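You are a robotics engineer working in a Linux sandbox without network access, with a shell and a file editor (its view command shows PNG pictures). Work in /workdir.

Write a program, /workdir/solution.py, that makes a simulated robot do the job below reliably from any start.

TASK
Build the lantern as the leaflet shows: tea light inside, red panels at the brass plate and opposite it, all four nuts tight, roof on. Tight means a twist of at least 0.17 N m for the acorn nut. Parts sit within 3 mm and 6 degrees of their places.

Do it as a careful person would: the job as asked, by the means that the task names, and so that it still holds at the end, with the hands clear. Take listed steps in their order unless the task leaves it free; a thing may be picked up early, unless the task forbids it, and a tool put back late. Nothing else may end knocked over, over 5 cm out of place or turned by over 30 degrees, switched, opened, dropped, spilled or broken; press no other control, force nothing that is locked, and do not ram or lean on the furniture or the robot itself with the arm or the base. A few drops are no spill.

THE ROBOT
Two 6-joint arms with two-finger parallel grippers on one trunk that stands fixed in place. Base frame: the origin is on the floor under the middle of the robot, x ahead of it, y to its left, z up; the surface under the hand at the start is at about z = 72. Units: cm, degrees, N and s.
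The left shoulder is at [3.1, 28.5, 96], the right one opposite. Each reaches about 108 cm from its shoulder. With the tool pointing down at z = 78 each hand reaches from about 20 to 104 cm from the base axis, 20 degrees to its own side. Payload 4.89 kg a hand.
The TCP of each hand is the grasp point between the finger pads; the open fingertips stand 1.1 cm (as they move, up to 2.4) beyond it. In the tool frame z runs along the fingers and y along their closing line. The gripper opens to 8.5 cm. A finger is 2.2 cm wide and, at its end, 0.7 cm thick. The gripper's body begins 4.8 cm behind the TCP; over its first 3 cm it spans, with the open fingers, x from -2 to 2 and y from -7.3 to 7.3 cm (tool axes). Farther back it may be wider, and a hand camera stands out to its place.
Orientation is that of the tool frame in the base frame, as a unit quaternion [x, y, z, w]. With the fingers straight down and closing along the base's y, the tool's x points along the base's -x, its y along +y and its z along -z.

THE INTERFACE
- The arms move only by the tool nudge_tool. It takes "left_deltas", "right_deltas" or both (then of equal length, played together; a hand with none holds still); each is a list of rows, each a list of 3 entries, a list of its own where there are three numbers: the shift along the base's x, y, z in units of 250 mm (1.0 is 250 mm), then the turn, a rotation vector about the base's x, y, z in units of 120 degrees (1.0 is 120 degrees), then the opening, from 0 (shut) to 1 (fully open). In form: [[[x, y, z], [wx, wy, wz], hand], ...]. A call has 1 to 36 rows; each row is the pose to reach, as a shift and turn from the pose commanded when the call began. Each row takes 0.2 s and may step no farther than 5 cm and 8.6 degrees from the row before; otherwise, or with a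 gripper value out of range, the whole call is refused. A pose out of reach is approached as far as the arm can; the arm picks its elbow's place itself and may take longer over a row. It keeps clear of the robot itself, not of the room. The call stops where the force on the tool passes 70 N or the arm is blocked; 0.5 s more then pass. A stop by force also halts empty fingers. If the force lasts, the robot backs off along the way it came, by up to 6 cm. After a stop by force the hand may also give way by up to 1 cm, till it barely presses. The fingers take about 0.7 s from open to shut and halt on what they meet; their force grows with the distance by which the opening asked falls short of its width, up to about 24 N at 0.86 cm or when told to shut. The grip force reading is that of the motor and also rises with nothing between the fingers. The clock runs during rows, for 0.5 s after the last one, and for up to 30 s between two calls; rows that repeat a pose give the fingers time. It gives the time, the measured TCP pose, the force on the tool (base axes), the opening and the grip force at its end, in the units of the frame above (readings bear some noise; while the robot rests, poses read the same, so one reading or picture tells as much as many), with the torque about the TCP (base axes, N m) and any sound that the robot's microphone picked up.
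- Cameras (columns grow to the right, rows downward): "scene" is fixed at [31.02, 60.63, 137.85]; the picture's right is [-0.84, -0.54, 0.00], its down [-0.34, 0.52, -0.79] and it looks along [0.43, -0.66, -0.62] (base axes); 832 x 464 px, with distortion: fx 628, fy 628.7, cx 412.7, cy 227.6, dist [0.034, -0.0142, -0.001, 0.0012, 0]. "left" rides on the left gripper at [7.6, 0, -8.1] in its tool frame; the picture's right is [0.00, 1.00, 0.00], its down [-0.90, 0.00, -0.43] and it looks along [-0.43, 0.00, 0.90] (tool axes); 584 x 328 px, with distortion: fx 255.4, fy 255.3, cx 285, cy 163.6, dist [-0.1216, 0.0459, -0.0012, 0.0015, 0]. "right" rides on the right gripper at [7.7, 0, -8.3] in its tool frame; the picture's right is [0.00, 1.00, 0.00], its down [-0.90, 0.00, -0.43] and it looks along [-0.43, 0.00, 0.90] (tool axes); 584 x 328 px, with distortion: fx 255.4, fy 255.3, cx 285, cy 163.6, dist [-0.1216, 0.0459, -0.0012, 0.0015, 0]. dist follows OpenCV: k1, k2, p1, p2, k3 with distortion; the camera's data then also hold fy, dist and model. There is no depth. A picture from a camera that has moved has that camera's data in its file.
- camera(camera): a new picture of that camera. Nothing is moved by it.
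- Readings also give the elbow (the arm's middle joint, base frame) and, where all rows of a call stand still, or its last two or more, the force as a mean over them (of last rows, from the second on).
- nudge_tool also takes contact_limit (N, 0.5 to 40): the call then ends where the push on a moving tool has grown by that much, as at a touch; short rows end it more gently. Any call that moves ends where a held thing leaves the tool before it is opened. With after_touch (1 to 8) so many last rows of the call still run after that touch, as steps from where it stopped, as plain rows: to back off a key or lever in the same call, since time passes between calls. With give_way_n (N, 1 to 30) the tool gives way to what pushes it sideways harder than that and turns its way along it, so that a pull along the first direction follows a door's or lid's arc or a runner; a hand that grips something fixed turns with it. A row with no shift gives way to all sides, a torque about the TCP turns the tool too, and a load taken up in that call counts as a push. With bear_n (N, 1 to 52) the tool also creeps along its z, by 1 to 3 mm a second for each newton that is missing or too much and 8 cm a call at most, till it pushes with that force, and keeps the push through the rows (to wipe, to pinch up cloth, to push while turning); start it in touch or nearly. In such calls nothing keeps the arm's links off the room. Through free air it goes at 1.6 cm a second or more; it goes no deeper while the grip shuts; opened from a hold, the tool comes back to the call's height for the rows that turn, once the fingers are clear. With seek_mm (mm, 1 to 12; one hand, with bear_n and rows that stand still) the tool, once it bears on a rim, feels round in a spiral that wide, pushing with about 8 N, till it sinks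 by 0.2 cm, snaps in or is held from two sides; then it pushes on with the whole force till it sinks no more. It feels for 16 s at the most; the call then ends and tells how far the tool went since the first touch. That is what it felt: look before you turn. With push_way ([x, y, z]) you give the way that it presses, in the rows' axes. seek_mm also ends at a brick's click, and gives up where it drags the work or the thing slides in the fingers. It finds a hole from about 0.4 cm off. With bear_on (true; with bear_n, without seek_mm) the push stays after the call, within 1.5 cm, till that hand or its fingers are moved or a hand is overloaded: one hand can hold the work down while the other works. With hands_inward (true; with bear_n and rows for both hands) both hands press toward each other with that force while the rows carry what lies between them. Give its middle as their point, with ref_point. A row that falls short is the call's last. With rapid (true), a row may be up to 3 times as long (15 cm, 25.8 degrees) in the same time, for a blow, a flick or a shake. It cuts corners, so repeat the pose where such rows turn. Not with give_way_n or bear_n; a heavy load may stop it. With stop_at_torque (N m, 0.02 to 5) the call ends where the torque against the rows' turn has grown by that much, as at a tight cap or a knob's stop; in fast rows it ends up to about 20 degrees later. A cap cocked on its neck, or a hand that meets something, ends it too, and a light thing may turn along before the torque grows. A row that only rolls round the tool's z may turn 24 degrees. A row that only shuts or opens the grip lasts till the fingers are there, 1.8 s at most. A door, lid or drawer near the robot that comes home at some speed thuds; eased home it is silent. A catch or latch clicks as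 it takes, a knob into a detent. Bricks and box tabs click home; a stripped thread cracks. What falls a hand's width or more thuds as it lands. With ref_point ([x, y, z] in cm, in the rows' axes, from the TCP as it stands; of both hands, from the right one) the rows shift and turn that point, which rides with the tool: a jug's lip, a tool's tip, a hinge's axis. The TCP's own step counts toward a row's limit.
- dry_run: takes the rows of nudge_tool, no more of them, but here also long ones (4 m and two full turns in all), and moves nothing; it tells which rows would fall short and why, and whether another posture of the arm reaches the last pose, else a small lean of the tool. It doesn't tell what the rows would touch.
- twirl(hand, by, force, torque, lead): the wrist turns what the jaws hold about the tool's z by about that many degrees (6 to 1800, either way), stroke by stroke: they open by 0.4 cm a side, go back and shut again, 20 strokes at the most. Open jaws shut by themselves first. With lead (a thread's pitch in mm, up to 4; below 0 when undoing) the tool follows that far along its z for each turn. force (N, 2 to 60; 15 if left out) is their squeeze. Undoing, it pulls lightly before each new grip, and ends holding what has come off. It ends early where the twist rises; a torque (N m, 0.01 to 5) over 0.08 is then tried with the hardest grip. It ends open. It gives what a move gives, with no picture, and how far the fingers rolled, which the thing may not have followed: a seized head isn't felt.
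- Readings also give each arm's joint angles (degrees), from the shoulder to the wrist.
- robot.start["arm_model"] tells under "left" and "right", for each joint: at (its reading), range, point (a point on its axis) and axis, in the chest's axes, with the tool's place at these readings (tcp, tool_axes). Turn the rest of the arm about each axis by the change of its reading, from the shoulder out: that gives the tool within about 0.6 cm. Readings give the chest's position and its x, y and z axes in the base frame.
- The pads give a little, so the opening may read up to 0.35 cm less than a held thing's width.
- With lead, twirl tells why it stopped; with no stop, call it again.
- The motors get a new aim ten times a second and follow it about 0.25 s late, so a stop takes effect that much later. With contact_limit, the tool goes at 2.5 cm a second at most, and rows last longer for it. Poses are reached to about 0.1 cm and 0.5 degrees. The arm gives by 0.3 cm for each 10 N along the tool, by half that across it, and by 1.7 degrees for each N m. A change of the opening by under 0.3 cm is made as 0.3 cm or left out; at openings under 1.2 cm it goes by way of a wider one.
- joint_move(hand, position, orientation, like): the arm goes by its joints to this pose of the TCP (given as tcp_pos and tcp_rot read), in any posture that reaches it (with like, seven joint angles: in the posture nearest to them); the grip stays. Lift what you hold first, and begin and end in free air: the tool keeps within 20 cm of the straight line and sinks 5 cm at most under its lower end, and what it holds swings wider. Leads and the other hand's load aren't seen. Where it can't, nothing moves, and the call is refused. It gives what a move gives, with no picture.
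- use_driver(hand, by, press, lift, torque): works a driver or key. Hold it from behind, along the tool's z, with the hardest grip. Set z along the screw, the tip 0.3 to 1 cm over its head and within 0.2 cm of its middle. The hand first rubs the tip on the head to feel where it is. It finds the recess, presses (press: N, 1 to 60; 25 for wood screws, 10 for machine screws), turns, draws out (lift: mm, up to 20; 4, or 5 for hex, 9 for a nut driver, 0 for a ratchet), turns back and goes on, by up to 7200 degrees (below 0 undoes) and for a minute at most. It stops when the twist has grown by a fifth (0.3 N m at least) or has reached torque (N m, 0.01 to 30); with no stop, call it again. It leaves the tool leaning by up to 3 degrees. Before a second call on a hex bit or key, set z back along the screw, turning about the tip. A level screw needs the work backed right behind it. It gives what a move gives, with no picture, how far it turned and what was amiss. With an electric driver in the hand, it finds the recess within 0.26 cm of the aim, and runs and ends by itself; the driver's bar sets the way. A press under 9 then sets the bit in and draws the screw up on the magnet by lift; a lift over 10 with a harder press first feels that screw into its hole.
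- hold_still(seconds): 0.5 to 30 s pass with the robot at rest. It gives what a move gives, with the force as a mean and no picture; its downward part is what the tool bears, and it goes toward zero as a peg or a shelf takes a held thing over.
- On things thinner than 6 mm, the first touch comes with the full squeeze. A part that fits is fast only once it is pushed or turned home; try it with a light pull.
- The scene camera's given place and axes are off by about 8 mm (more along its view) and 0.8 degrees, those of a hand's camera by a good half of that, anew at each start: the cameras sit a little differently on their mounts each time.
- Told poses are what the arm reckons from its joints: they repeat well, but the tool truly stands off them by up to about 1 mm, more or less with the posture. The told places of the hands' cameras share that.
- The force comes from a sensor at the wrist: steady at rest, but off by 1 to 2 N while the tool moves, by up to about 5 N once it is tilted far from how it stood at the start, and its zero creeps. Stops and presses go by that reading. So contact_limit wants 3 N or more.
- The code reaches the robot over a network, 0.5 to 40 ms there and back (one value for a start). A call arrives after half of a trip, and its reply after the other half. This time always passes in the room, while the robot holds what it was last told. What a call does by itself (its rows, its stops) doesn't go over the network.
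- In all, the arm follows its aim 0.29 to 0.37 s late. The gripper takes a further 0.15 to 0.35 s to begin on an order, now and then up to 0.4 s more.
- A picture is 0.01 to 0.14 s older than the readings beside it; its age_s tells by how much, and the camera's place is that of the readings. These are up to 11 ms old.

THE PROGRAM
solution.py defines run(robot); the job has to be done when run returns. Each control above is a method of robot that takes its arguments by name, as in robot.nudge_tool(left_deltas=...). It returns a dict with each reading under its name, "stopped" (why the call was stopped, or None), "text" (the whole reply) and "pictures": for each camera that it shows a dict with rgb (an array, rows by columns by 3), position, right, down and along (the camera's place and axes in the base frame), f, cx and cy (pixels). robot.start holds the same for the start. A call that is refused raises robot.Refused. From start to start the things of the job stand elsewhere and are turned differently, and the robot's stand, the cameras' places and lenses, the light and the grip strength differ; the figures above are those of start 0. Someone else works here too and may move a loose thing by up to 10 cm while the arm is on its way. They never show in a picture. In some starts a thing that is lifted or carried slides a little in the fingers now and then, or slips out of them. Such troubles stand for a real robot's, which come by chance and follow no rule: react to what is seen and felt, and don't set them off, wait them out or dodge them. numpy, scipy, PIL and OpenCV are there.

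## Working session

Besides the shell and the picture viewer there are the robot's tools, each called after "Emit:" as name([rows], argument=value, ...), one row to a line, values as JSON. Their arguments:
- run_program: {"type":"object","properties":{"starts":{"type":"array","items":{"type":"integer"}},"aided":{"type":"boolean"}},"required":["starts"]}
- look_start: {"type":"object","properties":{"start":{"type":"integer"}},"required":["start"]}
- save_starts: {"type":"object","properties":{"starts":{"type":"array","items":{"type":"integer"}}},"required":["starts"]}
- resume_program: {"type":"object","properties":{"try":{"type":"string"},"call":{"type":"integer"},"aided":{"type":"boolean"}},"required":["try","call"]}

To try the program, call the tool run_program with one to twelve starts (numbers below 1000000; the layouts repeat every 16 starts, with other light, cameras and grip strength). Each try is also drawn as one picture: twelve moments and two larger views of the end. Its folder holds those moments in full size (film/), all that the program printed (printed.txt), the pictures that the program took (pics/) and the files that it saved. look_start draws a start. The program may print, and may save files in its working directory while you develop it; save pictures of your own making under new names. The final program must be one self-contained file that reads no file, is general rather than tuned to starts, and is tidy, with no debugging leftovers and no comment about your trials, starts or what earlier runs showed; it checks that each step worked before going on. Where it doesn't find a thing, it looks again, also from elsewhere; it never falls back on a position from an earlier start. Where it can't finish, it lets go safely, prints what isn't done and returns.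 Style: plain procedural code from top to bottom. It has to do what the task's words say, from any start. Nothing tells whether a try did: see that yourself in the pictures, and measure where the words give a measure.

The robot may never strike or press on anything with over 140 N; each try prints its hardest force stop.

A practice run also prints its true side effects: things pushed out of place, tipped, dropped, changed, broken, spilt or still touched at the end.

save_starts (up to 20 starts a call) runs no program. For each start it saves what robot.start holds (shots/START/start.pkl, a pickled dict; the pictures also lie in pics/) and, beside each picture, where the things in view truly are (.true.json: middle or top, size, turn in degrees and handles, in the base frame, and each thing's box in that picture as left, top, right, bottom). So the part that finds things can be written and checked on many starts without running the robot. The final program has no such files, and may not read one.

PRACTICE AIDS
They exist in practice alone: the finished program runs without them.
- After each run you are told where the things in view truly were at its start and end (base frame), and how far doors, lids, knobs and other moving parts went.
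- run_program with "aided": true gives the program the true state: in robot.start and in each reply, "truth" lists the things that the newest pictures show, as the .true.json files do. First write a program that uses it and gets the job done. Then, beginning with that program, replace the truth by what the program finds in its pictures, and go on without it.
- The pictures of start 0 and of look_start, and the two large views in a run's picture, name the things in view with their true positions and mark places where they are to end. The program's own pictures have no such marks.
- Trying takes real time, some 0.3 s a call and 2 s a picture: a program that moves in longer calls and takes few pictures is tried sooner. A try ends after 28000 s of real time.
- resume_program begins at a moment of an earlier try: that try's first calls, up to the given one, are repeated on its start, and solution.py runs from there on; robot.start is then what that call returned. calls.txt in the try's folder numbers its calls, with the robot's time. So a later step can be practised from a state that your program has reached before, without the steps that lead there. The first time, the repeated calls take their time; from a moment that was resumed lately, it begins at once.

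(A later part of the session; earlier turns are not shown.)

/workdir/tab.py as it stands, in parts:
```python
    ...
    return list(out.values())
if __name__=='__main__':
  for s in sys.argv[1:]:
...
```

```bash
cd /workdir && ls -la && cat src/a_head.py src/b_robot.py src/d_camera.py d1.py
```

```text
total 140
drwxr-xr-x  8 agent agent  4096 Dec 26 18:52 .
drwxr-xr-x 22 root  root   4096 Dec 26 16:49 ..
-rw-r--r--  1 agent agent  1373 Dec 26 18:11 an9.py
-rw-r--r--  1 agent agent  2372 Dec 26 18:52 d1.py
-rw-r--r--  1 agent agent  1069 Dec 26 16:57 e1.py
-rw-r--r--  1 agent agent  1783 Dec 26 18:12 e10.py
-rw-r--r--  1 agent agent   997 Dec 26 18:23 e11.py
-rw-r--r--  1 agent agent   866 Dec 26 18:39 e12.py
-rw-r--r--  1 agent agent  1268 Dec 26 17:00 e2.py
-rw-r--r--  1 agent agent   709 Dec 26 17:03 e3.py
-rw-r--r--  1 agent agent  1085 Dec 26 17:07 e4.py
-rw-r--r--  1 agent agent  1532 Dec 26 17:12 e5.py
-rw-r--r--  1 agent agent   832 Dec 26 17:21 e6.py
-rw-r--r--  1 agent agent   599 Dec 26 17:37 e7.py
-rw-r--r--  1 agent agent   639 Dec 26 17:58 e8.py
-rw-r--r--  1 agent agent  1796 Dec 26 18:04 e9.py
-rwxr-xr-x  1 agent agent   174 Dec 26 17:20 lg.sh
-rwxr-xr-x  1 agent agent    41 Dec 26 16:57 mk.sh
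-rw-r--r--  1 agent agent   823 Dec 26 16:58 mont.py
drwxr-xr-x  2 agent agent  4096 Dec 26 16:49 pics
drwxr-xr-x 23 agent agent  4096 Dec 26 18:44 runs
drwxr-xr-x 18 agent agent  4096 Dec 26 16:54 shots
-rw-r--r--  1 agent agent 12076 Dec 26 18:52 solution.py
drwxr-xr-x  2 agent agent  4096 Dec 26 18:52 src
drwxr-xr-x  3 agent agent  4096 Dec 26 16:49 start0
-rw-r--r--  1 agent agent  2264 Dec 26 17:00 t1.py
-rw-r--r--  1 agent agent   823 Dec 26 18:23 t2.py
-rw-r--r--  1 agent agent  1145 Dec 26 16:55 tab.py
drwxr-xr-x  2 agent agent  4096 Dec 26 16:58 v
-rw-r--r--  1 agent agent  1619 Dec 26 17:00 vis0.py
-rw-r--r--  1 agent agent  2099 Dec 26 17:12 xlib.py
"""Builds the star and tree lantern.

Units are cm, degrees, N and N m. A pose is a 4x4 matrix in the robot's base frame. A part's own frame has
its origin in the middle of its foot and z pointing up. A box is a row of its centre, axes and half sizes.
"""
import itertools

import cv2
import numpy as np
from numpy.linalg import inv, norm
from scipy.spatial.transform import Rotation

HANDS = ("left", "right")
X, Y, Z = np.eye(3)

# What is known so far: the robot, its last reply, the openings asked for, the cameras' mounts and the things.
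STATE = {}


# ---------------------------------------------------------------------------------------------- geometry

def pose(place=(0, 0, 0), turn=(0, 0, 0)):
    matrix = np.eye(4)
    matrix[:3, :3] = cv2.Rodrigues(np.radians(np.asarray(turn, float)))[0]
    matrix[:3, 3] = place
    return matrix


def spin(degrees):
    return pose(turn=degrees * Z)


def shifted(at, by):
    return pose(by) @ at


def placed(at, place):
    return shifted(at, place - at[:3, 3])


def apply(at, points):
    return np.asarray(points, float) @ at[:3, :3].T + at[:3, 3]


def turn_of(at):
    return Rotation.from_matrix(at[:3, :3]).as_rotvec(degrees=True)


def angle(a, b):
    return np.degrees(np.arctan2(norm(np.cross(a, b)), np.dot(a, b)))


def tilt_of(at):
    return angle(at[:3, 2], Z)


def yaw_of(at):
    return np.degrees(np.arctan2(at[1, 0] - at[0, 1], at[0, 0] + at[1, 1]))


def distance(a, b):
    return norm(a[:3, 3] - b[:3, 3])


def box(x, y, z):
    """The box that spans the given ranges."""
    spans = np.array([x, y, z], float)
    return np.concatenate([spans.mean(1), np.eye(3).ravel(), np.abs(spans[:, 1] - spans[:, 0]) / 2])[None]


def moved(at, boxes):
    axes = boxes[:, 3:12].reshape(-1, 3, 3) @ at[:3, :3].T
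    return np.hstack([apply(at, boxes[:, :3]), axes.reshape(-1, 9), boxes[:, 12:]])


def gap(these, those):
    """The least distance between two sets of boxes, by separating axes; below 0 where they overlap."""
    apart = these[:, None, :3] - those[None, :, :3]
    near = norm(apart, axis=2) - norm(these[:, None, 12:], axis=2) - norm(those[None, :, 12:], axis=2) < 3
    i, j = np.nonzero(near)
    if not len(i):
        return 3.0
    a, b = these[i, 3:12].reshape(-1, 3, 3), those[j, 3:12].reshape(-1, 3, 3)
    axes = np.concatenate([a, b, np.cross(a[:, :, None], b[:, None]).reshape(-1, 9, 3)], axis=1)
    lengths = norm(axes, axis=2)
    spread = (np.abs(axes @ a.transpose(0, 2, 1)) @ these[i, 12:, None]
              + np.abs(axes @ b.transpose(0, 2, 1)) @ those[j, 12:, None])
    gaps = (np.abs(axes @ apart[i, j][:, :, None]) - spread)[:, :, 0] / np.maximum(lengths, 1e-6)
    return min(3.0, np.where(lengths > 1e-3, gaps, -np.inf).max(axis=1).min())


def hidden(eye, points, boxes, slack=0.25):
    """Which points have a box between them and the eye."""
    rays = points - eye
    far = 1 - slack / norm(rays, axis=1)
    blocked = np.zeros(len(points), bool)
    for row in boxes:
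        axes = row[3:12].reshape(3, 3)
        start, along = axes @ (eye - row[:3]), rays @ axes.T + 1e-12
        first, second = (-row[12:] - start) / along, (row[12:] - start) / along
        enter, leave = np.minimum(first, second).max(axis=1), np.maximum(first, second).min(axis=1)
        blocked |= (enter < leave) & (leave > 0) & (enter < far)
    return blocked


# --------------------------------------------------------------------------------------------- the robot

DOWN = pose(turn=180 * Y)
SHOULDERS = {"left": np.array([6.0, 42.0, 96.0]), "right": np.array([6.0, -42.0, 96.0])}
FULL_OPENING = 8.5


def tip_depth(opening):
    """How far the fingertips stand beyond the TCP."""
    return np.sqrt(5.6 ** 2 - (opening / 2 - 0.6) ** 2) - 3.2


def hand_boxes(opening):
    """The fingers, the gripper's body, the camera and the wrist, in the tool's frame."""
    tip, inner = tip_depth(opening), opening / 2
    boxes = [box((-1.9, 1.9), (-4.0, 4.0), (-10.3, -4.8)), box((-3.8, 3.8), (-3.8, 3.8), (-19, -10.2)),
             box((-5.6, -3.5), (-1.7, 1.7), (-12.4, -7.9)), box((3.7, 10.0), (-1.3, 1.3), (-12.6, -8.4)),
             box((-6, 6), (-6, 6), (-31, -19))]
    for side in (-1, 1):
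        boxes += [box((-1.1, 1.1), (side * inner, side * (inner + 0.8)), (tip - 2.0, tip)),
                  box((-1.15, 1.15), (side * inner, side * (inner + 1.35)), (tip - 4.0, tip - 2.0)),
                  box((-1.4, 1.4), (side * inner, side * (inner + 2.9)), (tip - 5.6, tip - 4.0)),
                  box((-1.9, 1.9), (side * 0.8 * inner, side * min(inner + 4.4, 7.2)), (-7.5, tip - 5.6)),
                  box((-1.0, 1.0), (side * 3, side * 7.2), (-9.5, -5.5))]
    return np.vstack(boxes)


def lean_and_yaw(tool):
    """A tool's orientation as a lean from pointing straight down (rotation vector) and a turn about that."""
    axis = np.cross(-Z, tool[:3, 2])
    lean = axis / max(norm(axis), 1e-9) * angle(-Z, tool[:3, 2])
    return lean, yaw_of(pose(turn=-lean) @ tool @ DOWN)


def tool_pose(place, yaw=0.0, lean=(0, 0, 0)):
    return pose(place, lean) @ spin(yaw) @ DOWN


def spare_reach(hand, tool):
    """How much farther the arm could stretch at this pose; below 0 if it can't take the pose."""
    lean, yaw = lean_and_yaw(tool)
    wrist = apply(tool, -24.2 * Z) - SHOULDERS[hand]
    radius = norm(wrist[:2])
    if radius < 28 or norm(lean) > 56 or abs(yaw) > 136:
        return -10.0
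    heading = np.arctan2(wrist[1], wrist[0]) + np.arcsin(13.4 / radius) * (1 if hand == "left" else -1)
    ahead = np.array([np.cos(heading), np.sin(heading), 0])
    link = np.cross(np.cross(Z, ahead), -tool[:3, 2])
    link /= norm(link)
    if angle(link, -tool[:3, 0]) > 160:
        return -10.0
    return 81.0 - np.hypot((wrist - 10 * link) @ ahead, (wrist - 10 * link)[2])


def reading(hand, name):
    return np.array(STATE["reply"][f"{hand}_{name}"], float)


def tool_of(hand):
    return pose(reading(hand, "tcp_pos"), Rotation.from_quat(reading(hand, "tcp_rot")).as_rotvec(degrees=True))


def between(start, goal, step):
    """Poses from start to goal; the wrist never winds through its stop."""
    (lean, yaw), (goal_lean, goal_yaw) = lean_and_yaw(start), lean_and_yaw(goal)
    count = int(max(distance(start, goal) / step, np.hypot(norm(goal_lean - lean), goal_yaw - yaw) / 7.5)) + 1
    return [tool_pose(start[:3, 3] + s * (goal[:3, 3] - start[:3, 3]), yaw + s * (goal_yaw - yaw),
                      lean + s * (goal_lean - lean)) for s in np.arange(1, count + 1) / count]


def follow(hand, path, opening=None, rest=0, **options):
    """Plays a list of tool poses. Returns why the arm stopped early, or None."""
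    if opening is not None:
        STATE["opening"][hand] = min(opening, FULL_OPENING)
    path = list(path) + [path[-1]] * rest
    start = tool_of(hand)
    while path:
        count = next((i for i, at in enumerate(path[:36]) if norm(turn_of(at @ inv(start))) > 160), 36)
        rows = [[list((at[:3, 3] - start[:3, 3]) / 25), list(turn_of(at @ inv(start)) / 120),
                 STATE["opening"][hand] / FULL_OPENING] for at in path[:count]]
        STATE["reply"] = STATE["robot"].nudge_tool(**{f"{hand}_deltas": rows}, **options)
        if STATE["reply"]["stopped"]:
            return STATE["reply"]["stopped"]
        start, path = path[:count][-1], path[count:]
    return None


def move(hand, *goals, step=4.0, **options):
    stations = [tool_of(hand), *goals]
    return follow(hand, [at for a, b in zip(stations, goals) for at in between(a, b, step)], **options)


def shift(hand, by, **options):
    return move(hand, shifted(tool_of(hand), by), **options)


def set_opening(hand, opening):
    follow(hand, [tool_of(hand)], opening)
    return float(reading(hand, "opening"))


# ---------------------------------------------------------------------------------------------- pictures

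def take_view(hand):
    """A picture of a hand's camera, with all that is needed to use it later."""
    picture = STATE["robot"].camera(camera=hand)["pictures"][hand]
    told = pose(picture["position"])
    told[:3, :3] = Rotation.from_matrix(np.array([picture[k] for k in ("right", "down", "along")]).T).as_matrix()
    return {"hand": hand, "told": told, "tool": tool_of(hand), "opening": float(reading(hand, "opening")),
            "rgb": cv2.GaussianBlur(np.asarray(picture["rgb"], np.float32), (0, 0), 0.7),
            "focal": np.array([picture["f"], picture.get("fy", picture["f"])]),
            "middle": np.array([picture["cx"], picture["cy"]]),
            "dist": np.array(picture.get("dist", np.zeros(5)), float), "maps": {}}


def camera_of(view):
    return view["told"] @ STATE["mount_error"][view["hand"]]


def project(view, points):
    local = apply(inv(camera_of(view)), points)
    x, y = np.clip(local[:, :2] / np.maximum(local[:, 2:], 1e-3), -2, 2).T
    k1, k2, p1, p2, k3 = view["dist"]
    r2 = x * x + y * y
    gain = 1 + r2 * (k1 + r2 * (k2 + r2 * k3))
    return np.stack([x * gain + 2 * p1 * x * y + p2 * (r2 + 2 * x * x),
                     y * gain + p1 * (r2 + 2 * y * y) + 2 * p2 * x * y], axis=1) * view["focal"] + view["middle"]


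def sample(image, pixels):
    """The image's values at an array of pixels (rows by columns by 2)."""
    return cv2.remap(image, pixels.astype(np.float32), None, cv2.INTER_LINEAR, borderMode=cv2.BORDER_REPLICATE)


def in_sight(view, points, blockers):
    pixels = project(view, points)
    inside = ((pixels > 3) & (pixels < np.array(view["rgb"].shape[1::-1]) - 4)).all(axis=1)
    fingers = moved(view["tool"], hand_boxes(view["opening"])[5:]) + 0.06 * (np.arange(15) >= 12)
    return inside & ~hidden(camera_of(view)[:3, 3], points, np.vstack([blockers, fingers]))


import pickle
def log(*a):
    with open('log.txt','a') as f: print(*a,file=f)
VIEWS=[]
MOUNT=pose((7.68,0,-8.33),-25.45*Y)@spin(90)
def rec(h,tag):
    r=STATE['robot'].camera(camera=h)
    VIEWS.append(dict(tag=tag,hand=h,pic=r['pictures'][h],truth=r['truth'],reply={k:v for k,v in STATE['reply'].items() if k not in('pictures','truth')}))
def eye(target,dist,yaw,lean):
    T=tool_pose((0,0,0),yaw,lean)
    return shifted(T,target-apply(T@MOUNT,dist*np.array([0,-0.17,0.985])))
def run(robot):
    STATE.update(robot=robot,reply=robot.start,opening={h:8.5 for h in HANDS})
    T=robot.start['truth']
    F=np.array([t for t in T if 'frame' in t['name']][0]['centre']); B=F-[7,-27,0]; B[2]=74.7
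    park={'left':tool_pose((48,45,104)),'right':tool_pose((48,-45,104))}
    move('left',park['left'])
    for h in ('right','left'):
        sg=1 if h=='left' else -1
        move(h,tool_pose((64,sg*12,108)),rest=1); rec(h,'first')
        for dx,dy in ((-26,22),(-3,22)):
            P=eye(B+[dx,sg*dy,0],38,0,(0,-10*(dx>-10),0))
            if spare_reach(h,P)>0: move(h,P,rest=1); rec(h,'over')
        c=[eye(B,27,y,(lx,ly,0)) for y in (-80,-40,0,40,80) for lx in (-20,0,20) for ly in (-35,-20,0,20)]
        c=[P for P in c if spare_reach(h,P)>0 and P[2,3]>89 and apply(P,[10,0,-8.5])[2]>90 and apply(P,[0,0,-20])[0]<B[0]+10]
        sel=[min(c,key=lambda P:norm(turn_of(P@DOWN)))]
        while len(sel)<7: sel.append(max(c,key=lambda P:min(norm(turn_of(P@inv(Q))) for Q in sel)))
        for P in sorted(sel,key=lambda P:lean_and_yaw(P)[1]):
            move(h,shifted(P,2*Z),P,rest=1); rec(h,'cal'); log(h,round(spare_reach(h,P),1),round(distance(P,tool_of(h)),2),STATE['reply'][h+'_joint angles'])
        things=[t for t in T if t['name'] in (('acorn nut','electric tea light','lantern roof','top frame') if h=='right' else ('grooved post','star panel','tree panel'))]
        if h=='left': things=things[0:8:3]+things[5:6]
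        for t in things:
            p=np.array(t['centre'])
            for yaw,ly in ((-45,0),(45,0)):
                for ly in (0,-10,-20,-30):
                    P=eye(p,26 if h=='right' else 22,yaw,(0,ly,0))
                    if spare_reach(h,P)>0 and P[2,3]>88.5:
                        move(h,P,rest=1); rec(h,t['name']); break
        move(h,shifted(tool_of(h),(-8,0,5)),park[h])
    pickle.dump(VIEWS,open('views.pkl','wb'))
```

Emit:
run_program(starts=[0,4,8,12,13,7], aided=true)

```text
start 0: the program ran to its end; ended at 132 s after 87 calls; force stops 0; side effects: none; picture: runs/016_start0/film.png
truly, at the start (base frame, cm): electric tea light middle [67.4, -19.5, 74.7], turned -34.0 degrees; grooved post middle [69.0, 16.8, 77.7], turned -90.0 degrees; grooved post middle [75.0, 16.8, 77.7], turned -90.0 degrees; grooved post middle [81.0, 16.8, 77.7], turned -90.0 degrees; grooved post middle [87.0, 16.8, 77.7], turned -90.0 degrees; star panel middle [69.0, 28.3, 77.3], turned -90.0 degrees; star panel middle [81.0, 28.3, 77.3], turned -90.0 degrees; tree panel middle [75.0, 28.3, 77.3], turned -90.0 degrees; tree panel middle [87.0, 28.3, 77.3], turned -90.0 degrees; top frame middle [83.0, -25.2, 74.5], turned -90.0 degrees; lantern roof middle [52.1, -28.5, 74.5], turned -29.0 degrees; acorn nut middle [60.3, -13.3, 73.2], turned 13.0 degrees; acorn nut middle [78.5, -15.2, 74.1], turned 58.0 degrees; acorn nut middle [82.0, -9.4, 74.1], turned -36.0 degrees; acorn nut middle [94.2, -8.5, 73.1], turned 103.0 degrees; lantern base middle [76.0, 1.8, 79.0], turned -90.0 degrees
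truly, at the end (base frame, cm): electric tea light middle [67.4, -19.5, 74.7], turned -34.0 degrees; grooved post middle [75.0, 16.8, 77.7], turned -90.0 degrees; grooved post middle [81.0, 16.8, 77.7], turned -90.0 degrees; grooved post middle [87.0, 16.8, 77.7], turned -90.0 degrees; star panel middle [69.0, 28.3, 77.3], turned -90.0 degrees; star panel middle [81.0, 28.3, 77.3], turned -90.0 degrees; tree panel middle [75.0, 28.3, 77.3], turned -90.0 degrees; tree panel middle [87.0, 28.3, 77.3], turned -90.0 degrees; top frame middle [83.0, -25.2, 74.5], turned -90.0 degrees; lantern roof middle [52.1, -28.5, 74.5], turned -29.0 degrees; acorn nut middle [60.3, -13.3, 73.2], turned 13.0 degrees; acorn nut middle [82.0, -9.4, 74.1], turned -36.0 degrees; napkin middle [70.4, 50.5, 73.9], its own corners [[62.6, 59.6, 72.5], [63.2, 43.2, 72.5], [77.9, 42.0, 73.6], [77.2, 56.5, 72.5]], 35% lying open; white bin middle [70.2, 50.5, 74.0], turned -90.0 degrees

start 4: the program ran to its end; ended at 135 s after 87 calls; force stops 0; side effects: none; picture: runs/016_start4/film.png
truly, at the start (base frame, cm): electric tea light middle [57.9, -17.9, 74.4], turned 32.0 degrees; grooved post middle [64.0, 16.8, 77.7], turned -90.0 degrees; grooved post middle [70.0, 16.8, 77.7], turned -90.0 degrees; grooved post middle [76.0, 16.8, 77.7], turned -90.0 degrees; grooved post middle [82.0, 16.8, 77.7], turned -90.0 degrees; star panel middle [64.0, 28.3, 77.3], turned -90.0 degrees; star panel middle [76.0, 28.3, 77.3], turned -90.0 degrees; tree panel middle [70.0, 28.3, 77.3], turned -90.0 degrees; tree panel middle [82.0, 28.3, 77.3], turned -90.0 degrees; top frame middle [78.0, -25.2, 74.5], turned -90.0 degrees; lantern roof middle [57.0, -28.5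, 75.1], turned -164.0 degrees; acorn nut middle [60.4, -12.2, 74.1], turned -7.0 degrees; acorn nut middle [70.2, -15.4, 74.1], turned 45.0 degrees; acorn nut middle [76.0, -10.7, 74.1], turned -90.0 degrees; acorn nut middle [84.0, -9.6, 74.1], turned -147.0 degrees; napkin middle [65.4, 50.5, 73.9], its own corners [[57.6, 59.6, 72.5], [58.2, 43.2, 72.5], [72.9, 42.0, 73.6], [72.2, 56.5, 72.5]], 35% lying open
truly, at the end (base frame, cm): electric tea light middle [57.9, -17.9, 74.4], turned 32.0 degrees; grooved post middle [70.0, 16.8, 77.7], turned -90.0 degrees; grooved post middle [76.0, 16.8, 77.7], turned -90.0 degrees; grooved post middle [82.0, 16.8, 77.7], turned -90.0 degrees; star panel middle [64.0, 28.3, 77.3], turned -90.0 degrees; star panel middle [76.0, 28.3, 77.3], turned -90.0 degrees; tree panel middle [70.0, 28.3, 77.3], turned -90.0 degrees; tree panel middle [82.0, 28.3, 77.3], turned -90.0 degrees; top frame middle [78.0, -25.2, 74.5], turned -90.0 degrees; lantern roof middle [57.0, -28.5, 75.1], turned -164.0 degrees; acorn nut middle [60.4, -12.2, 74.1], turned -7.0 degrees; acorn nut middle [70.2, -15.4, 74.1], turned 45.0 degrees; acorn nut middle [76.0, -10.7, 74.1], turned -90.0 degrees; acorn nut middle [84.0, -9.6, 74.1], turned -147.0 degrees; napkin middle [65.4, 50.5, 73.9], its own corners [[57.6, 59.6, 72.5], [58.2, 43.2, 72.5], [72.9, 42.0, 73.6], [72.2, 56.5, 72.5]], 35% lying open; white bin middle [65.2, 50.5, 74.0], turned -90.0 degrees

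start 8: the program ran to its end; ended at 137 s after 87 calls; force stops 0; side effects: none; picture: runs/016_start8/film.png
truly, at the start (base frame, cm): electric tea light middle [73.1, -8.7, 74.7], turned 31.0 degrees; grooved post middle [74.0, 26.8, 77.7], turned -90.0 degrees; grooved post middle [80.0, 26.8, 77.7], turned -90.0 degrees; grooved post middle [86.0, 26.8, 77.7], turned -90.0 degrees; grooved post middle [92.0, 26.8, 77.7], turned -90.0 degrees; star panel middle [74.0, 38.3, 77.3], turned -90.0 degrees; star panel middle [86.0, 38.3, 77.3], turned -90.0 degrees; tree panel middle [80.0, 38.3, 77.3], turned -90.0 degrees; tree panel middle [92.0, 38.3, 77.3], turned -90.0 degrees; top frame middle [88.0, -15.2, 74.5], turned -90.0 degrees; lantern roof middle [72.0, -18.6, 75.4], turned 83.0 degrees; acorn nut middle [74.0, -0.7, 74.1], turned -90.0 degrees; acorn nut middle [78.8, 1.2, 74.1], turned -70.0 degrees; acorn nut middle [82.5, -4.7, 74.1], turned 88.0 degrees; acorn nut middle [99.3, -4.5, 73.1], turned 60.0 degrees; lantern base middle [81.0, 11.8, 79.0], turned -90.0 degrees
truly, at the end (base frame, cm): electric tea light middle [73.1, -8.7, 74.7], turned 31.0 degrees; grooved post middle [74.0, 26.8, 77.7], turned -90.0 degrees; grooved post middle [80.0, 26.8, 77.7], turned -90.0 degrees; grooved post middle [86.0, 26.8, 77.7], turned -90.0 degrees; grooved post middle [92.0, 26.8, 77.7], turned -90.0 degrees; star panel middle [74.0, 38.3, 77.3], turned -90.0 degrees; star panel middle [86.0, 38.3, 77.3], turned -90.0 degrees; tree panel middle [80.0, 38.3, 77.3], turned -90.0 degrees; tree panel middle [92.0, 38.3, 77.3], turned -90.0 degrees; top frame middle [88.0, -15.2, 74.5], turned -90.0 degrees; lantern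 roof middle [72.0, -18.6, 75.4], turned 83.0 degrees; acorn nut middle [74.0, -0.7, 74.1], turned -90.0 degrees; acorn nut middle [78.8, 1.2, 74.1], turned -70.0 degrees; acorn nut middle [82.5, -4.7, 74.1], turned 88.0 degrees; acorn nut middle [99.3, -4.5, 73.1], turned 60.0 degrees; napkin middle [75.4, 60.5, 73.9], its own corners [[67.6, 69.6, 72.5], [68.2, 53.2, 72.5], [82.9, 52.0, 73.6], [82.2, 66.5, 72.5]], 35% lying open

start 12: the program ran to its end; ended at 133 s after 87 calls; force stops 0; side effects: none; picture: runs/016_start12/film.png
truly, at the start (base frame, cm): electric tea light middle [67.5, -8.7, 73.8], turned -55.0 degrees; grooved post middle [79.0, 21.8, 77.7], turned -90.0 degrees; grooved post middle [85.0, 21.8, 77.7], turned -90.0 degrees; grooved post middle [91.0, 21.8, 77.7], turned -90.0 degrees; grooved post middle [97.0, 21.8, 77.7], turned -90.0 degrees; star panel middle [79.0, 33.3, 77.3], turned -90.0 degrees; star panel middle [91.0, 33.3, 77.3], turned -90.0 degrees; tree panel middle [85.0, 33.3, 77.3], turned -90.0 degrees; tree panel middle [97.0, 33.3, 77.3], turned -90.0 degrees; top frame middle [93.0, -20.2, 74.5], turned -90.0 degrees; lantern roof middle [74.9, -21.4, 75.4], turned 51.0 degrees; acorn nut middle [79.0, -5.7, 74.1], turned -90.0 degrees; acorn nut middle [85.0, -5.7, 74.1], turned -90.0 degrees; acorn nut middle [91.0, -5.7, 74.1], turned -90.0 degrees; acorn nut middle [100.2, -8.0, 74.1], turned -4.0 degrees
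truly, at the end (base frame, cm): electric tea light middle [67.5, -8.7, 73.8], turned -55.0 degrees; grooved post middle [79.0, 21.8, 77.7], turned -90.0 degrees; grooved post middle [85.0, 21.8, 77.7], turned -90.0 degrees; grooved post middle [91.0, 21.8, 77.7], turned -90.0 degrees; grooved post middle [97.0, 21.8, 77.7], turned -90.0 degrees; star panel middle [79.0, 33.3, 77.3], turned -90.0 degrees; star panel middle [91.0, 33.3, 77.3], turned -90.0 degrees; tree panel middle [85.0, 33.3, 77.3], turned -90.0 degrees; tree panel middle [97.0, 33.3, 77.3], turned -90.0 degrees; top frame middle [93.0, -20.2, 74.5], turned -90.0 degrees; lantern roof middle [74.9, -21.4, 75.4], turned 51.0 degrees; acorn nut middle [79.0, -5.7, 74.1], turned -90.0 degrees; acorn nut middle [85.0, -5.7, 74.1], turned -90.0 degrees; acorn nut middle [91.0, -5.7, 74.1], turned -90.0 degrees; acorn nut middle [100.2, -8.0, 74.1], turned -4.0 degrees

start 13: the program ran to its end; ended at 134 s after 87 calls; force stops 0; side effects: none; picture: runs/016_start13/film.png
truly, at the start (base frame, cm): electric tea light middle [62.1, -9.9, 74.7], turned 123.0 degrees; grooved post middle [64.0, 26.8, 77.7], turned -90.0 degrees; grooved post middle [70.0, 26.8, 77.7], turned -90.0 degrees; grooved post middle [76.0, 26.8, 77.7], turned -90.0 degrees; grooved post middle [82.0, 26.8, 77.7], turned -90.0 degrees; star panel middle [64.0, 38.3, 77.3], turned -90.0 degrees; star panel middle [76.0, 38.3, 77.3], turned -90.0 degrees; tree panel middle [70.0, 38.3, 77.3], turned -90.0 degrees; tree panel middle [82.0, 38.3, 77.3], turned -90.0 degrees; top frame middle [78.0, -15.2, 74.5], turned -90.0 degrees; lantern roof middle [63.0, -19.5, 75.4], turned 76.0 degrees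; acorn nut middle [64.9, -2.0, 74.1], turned -122.0 degrees; acorn nut middle [73.1, -5.9, 74.1], turned 102.0 degrees; acorn nut middle [76.0, -0.7, 74.1], turned -90.0 degrees; acorn nut middle [89.0, -5.3, 73.2], turned 101.0 degrees; lantern base middle [71.0, 11.8, 79.0], turned -90.0 degrees
truly, at the end (base frame, cm): electric tea light middle [62.1, -9.9, 74.7], turned 123.0 degrees; grooved post middle [64.0, 26.8, 77.7], turned -90.0 degrees; grooved post middle [70.0, 26.8, 77.7], turned -90.0 degrees; grooved post middle [76.0, 26.8, 77.7], turned -90.0 degrees; grooved post middle [82.0, 26.8, 77.7], turned -90.0 degrees; star panel middle [64.0, 38.3, 77.3], turned -90.0 degrees; star panel middle [76.0, 38.3, 77.3], turned -90.0 degrees; tree panel middle [70.0, 38.3, 77.3], turned -90.0 degrees; tree panel middle [82.0, 38.3, 77.3], turned -90.0 degrees; top frame middle [78.0, -15.2, 74.5], turned -90.0 degrees; lantern roof middle [63.0, -19.5, 75.4], turned 76.0 degrees; acorn nut middle [64.9, -2.0, 74.1], turned -122.0 degrees; acorn nut middle [73.1, -5.9, 74.1], turned 102.0 degrees; acorn nut middle [76.0, -0.7, 74.1], turned -90.0 degrees; acorn nut middle [89.0, -5.3, 73.2], turned 101.0 degrees; napkin middle [65.4, 60.5, 73.9], its own corners [[57.6, 69.6, 72.5], [58.2, 53.2, 72.5], [72.9, 52.0, 73.6], [72.2, 66.5, 72.5]], 35% lying open

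start 7: the program ran to its end; ended at 135 s after 87 calls; force stops 0; side effects: none; picture: runs/016_start7/film.png
truly, at the start (base frame, cm): electric tea light middle [72.3, -6.7, 74.7], turned -73.0 degrees; grooved post middle [74.0, 26.8, 77.7], turned -90.0 degrees; grooved post middle [80.0, 26.8, 77.7], turned -90.0 degrees; grooved post middle [86.0, 26.8, 77.7], turned -90.0 degrees; grooved post middle [92.0, 26.8, 77.7], turned -90.0 degrees; star panel middle [74.0, 38.3, 77.3], turned -90.0 degrees; star panel middle [86.0, 38.3, 77.3], turned -90.0 degrees; tree panel middle [80.0, 38.3, 77.3], turned -90.0 degrees; tree panel middle [92.0, 38.3, 77.3], turned -90.0 degrees; top frame middle [88.0, -15.2, 74.5], turned -90.0 degrees; lantern roof middle [68.0, -14.6, 75.2], turned -89.0 degrees; acorn nut middle [63.1, 0.2, 73.2], turned -178.0 degrees; acorn nut middle [80.0, -0.7, 74.1], turned -90.0 degrees; acorn nut middle [82.5, -4.5, 74.1], turned -178.0 degrees; acorn nut middle [94.8, -1.8, 74.1], turned 88.0 degrees; lantern base middle [81.0, 11.8, 79.0], turned -90.0 degrees
truly, at the end (base frame, cm): electric tea light middle [72.3, -6.7, 74.7], turned -73.0 degrees; grooved post middle [74.0, 26.8, 77.7], turned -90.0 degrees; grooved post middle [80.0, 26.8, 77.7], turned -90.0 degrees; grooved post middle [86.0, 26.8, 77.7], turned -90.0 degrees; grooved post middle [92.0, 26.8, 77.7], turned -90.0 degrees; star panel middle [74.0, 38.3, 77.3], turned -90.0 degrees; star panel middle [86.0, 38.3, 77.3], turned -90.0 degrees; tree panel middle [80.0, 38.3, 77.3], turned -90.0 degrees; tree panel middle [92.0, 38.3, 77.3], turned -90.0 degrees; top frame middle [88.0, -15.2, 74.5], turned -90.0 degrees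; lantern roof middle [68.0, -14.6, 75.2], turned -89.0 degrees; acorn nut middle [63.1, 0.2, 73.2], turned -178.0 degrees; acorn nut middle [80.0, -0.7, 74.1], turned -90.0 degrees; acorn nut middle [82.5, -4.5, 74.1], turned -178.0 degrees; acorn nut middle [94.8, -1.8, 74.1], turned 88.0 degrees; napkin middle [75.4, 60.5, 73.9], its own corners [[67.6, 69.6, 72.5], [68.2, 53.2, 72.5], [82.9, 52.0, 73.6], [82.2, 66.5, 72.5]], 35% lying open
```

```bash
cd /workdir
ls runs/016_start0 | head -20; cat runs/016_start0/log.txt | head -20; cat mont.py vis0.py
cat > ds.py <<'EOF'
import pickle,sys,numpy as np,cv2
def load(run): return pickle.load(open(f'runs/{run}/views.pkl','rb'))
def montage(ims,cols,out,scale=1.0):
    ims=[cv2.resize(np.clip(i,0,255).astype(np.uint8),None,fx=scale,fy=scale,interpolation=cv2.INTER_AREA if scale<1 else cv2.INTER_CUBIC) for i in ims]
    h=max(i.shape[0] for i in ims); w=max(i.shape[1] for i in ims)
    rows=(len(ims)+cols-1)//cols
    M=np.zeros((rows*h,cols*w,3),np.uint8)
    for k,i in enumerate(ims):
        if i.ndim==2: i=np.dstack([i]*3)
        M[k//cols*h:k//cols*h+i.shape[0],k%cols*w:k%cols*w+i.shape[1]]=i
    cv2.imwrite(out,M[:,:,::-1])
if __name__=='__main__':
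    V=load(sys.argv[1])
    idx=eval(sys.argv[2]) if len(sys.argv)>2 else range(len(V))
    ims=[]
    for k in idx:
        im=np.ascontiguousarray(V[k]['pic']['rgb']).copy(); cv2.putText(im,f"{k} {V[k]['tag']} {V[k]['hand']}",(5,320),0,0.6,(255,255,0),2); ims.append(im)
    montage(ims,int(sys.argv[3]) if len(sys.argv)>3 else 4,'v/m.png',float(sys.argv[4]) if len(sys.argv)>4 else 0.75)
EOF
python3 ds.py 016_start0 "range(24)" 4 0.75
```

```text
calls.txt
film
film.png
log.txt
pics
printed.txt
solution.py
views.pkl
right 27.1 0.02 [31.1, 35.5, 0.0, 97.7, 164.4, 107.3, 106.3]
right 10.0 0.06 [36.0, 49.6, 0.0, 59.1, 113.3, 117.7, 74.8]
right 13.8 0.12 [12.4, 42.0, 0.0, 69.5, 116.2, 70.7, 53.4]
right 6.3 0.07 [22.7, 51.2, 0.0, 47.8, 99.0, 90.2, 22.3]
right 26.5 0.05 [15.9, 32.2, 0.0, 96.3, 153.4, 76.6, -20.9]
right 26.6 0.1 [31.5, 35.9, 0.0, 96.5, 163.1, 107.1, -53.4]
right 13.7 0.06 [13.0, 41.9, 0.0, 69.4, 116.2, 70.6, -66.0]
left 29.0 0.03 [28.8, 33.7, 0.0, 101.2, 166.6, 106.1, -55.9]
left 28.1 0.09 [12.6, 30.2, 0.0, 99.6, 154.4, 75.1, -24.3]
left 0.3 0.1 [29.3, 66.8, 0.0, 19.1, 76.0, 107.4, -9.1]
left 8.1 0.05 [20.1, 48.0, 0.0, 53.5, 101.2, 89.7, 19.9]
left 12.5 0.11 [33.9, 46.1, 0.0, 65.8, 117.8, 117.7, 72.6]
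left 15.0 0.08 [9.8, 40.1, 0.0, 72.7, 116.5, 70.4, 50.5]
left 29.5 0.04 [28.1, 33.1, 0.0, 102.0, 166.8, 105.6, 103.7]
import sys,pickle,cv2,numpy as np
# mont.py out cols scale files...
out,cols,sc=sys.argv[1],int(sys.argv[2]),float(sys.argv[3])
ims=[]
for f in sys.argv[4:]:
    if f.endswith('.pkl'):
        r=pickle.load(open(f,'rb')); p=list(r['pictures'].values())[0] if 'pictures' in r else r
        im=np.ascontiguousarray(p['rgb'][:,:,::-1])
    else: im=cv2.imread(f)
    im=cv2.resize(im,None,fx=sc,fy=sc,interpolation=cv2.INTER_CUBIC if sc>1 else cv2.INTER_AREA)
    cv2.putText(im,f.split('/')[-1][:-4],(3,14),0,0.5,(0,255,255),1)
    ims.append(im)
H=max(i.shape[0] for i in ims);W=max(i.shape[1] for i in ims)
ims=[cv2.copyMakeBorder(i,0,H-i.shape[0],0,W-i.shape[1],0) for i in ims]
while len(ims)%cols: ims.append(np.zeros_like(ims[0]))
cv2.imwrite(out,np.vstack([np.hstack(ims[i:i+cols]) for i in range(0,len(ims),cols)]))
import numpy as np, cv2, pickle
from scipy.spatial.transform import Rotation as Rot
from scipy.optimize import least_squares
from scipy.ndimage import map_coordinates
def load(f):
    r=pickle.load(open(f,'rb')); h,p=list(r['pictures'].items())[0]
    A=np.array([p['right'],p['down'],p['along']]).T
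    u,_,vt=np.linalg.svd(A)
    return dict(hand=h,rgb=p['rgb'],R=u@vt,t=np.array(p['position']),f=np.array([p['f'],p['fy']]),c=np.array([p['cx'],p['cy']]),dist=np.array(p['dist']),
       img=np.sqrt(cv2.GaussianBlur(p['rgb'].astype(np.float32),(0,0),0.6)+4)*16,name=f.split('/')[-1],truth=r.get('truth'))
def pose(v,m):
    return v['R']@Rot.from_rotvec(np.radians(m[3:6])).as_matrix(), v['t']+v['R']@m[:3]
def project(v,P,m):
    R,t=pose(v,m); Q=(np.asarray(P,float)-t)@R
    x,y=Q[...,0]/Q[...,2],Q[...,1]/Q[...,2]
    k1,k2,p1,p2,k3=v['dist']; r2=x*x+y*y; g=1+r2*(k1+r2*(k2+r2*k3))
    f=v['f']*(1+(m[6] if len(m)>6 else 0)); c=v['c']+(m[7:9] if len(m)>7 else 0)
    return np.stack([x*g+2*p1*x*y+p2*(r2+2*x*x),y*g+p1*(r2+2*y*y)+2*p2*x*y],-1)*f+c
def ray(v,uv,m):
    R,t=pose(v,m)
    K=np.array([[v['f'][0],0,v['c'][0]],[0,v['f'][1],v['c'][1]],[0,0,1]])
    n=cv2.undistortPointsIter(np.array(uv,float).reshape(-1,1,2),K,v['dist'],None,None,(3,30,1e-9)).reshape(-1,2)
    d=np.c_[n,np.ones(len(n))]@R.T
    return t,d/np.linalg.norm(d,axis=1,keepdims=True)
def ortho(v,m,c,half,z,ppc=30):
    g=np.arange(-half*ppc,half*ppc+1)/ppc
    X,Y=np.meshgrid(g,g,indexing='ij')
    uv=project(v,np.stack([c[0]+X,c[1]+Y,0*X+z],-1),m).astype(np.float32)
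    return cv2.remap(v['rgb'],uv[...,0],uv[...,1],cv2.INTER_CUBIC)
```

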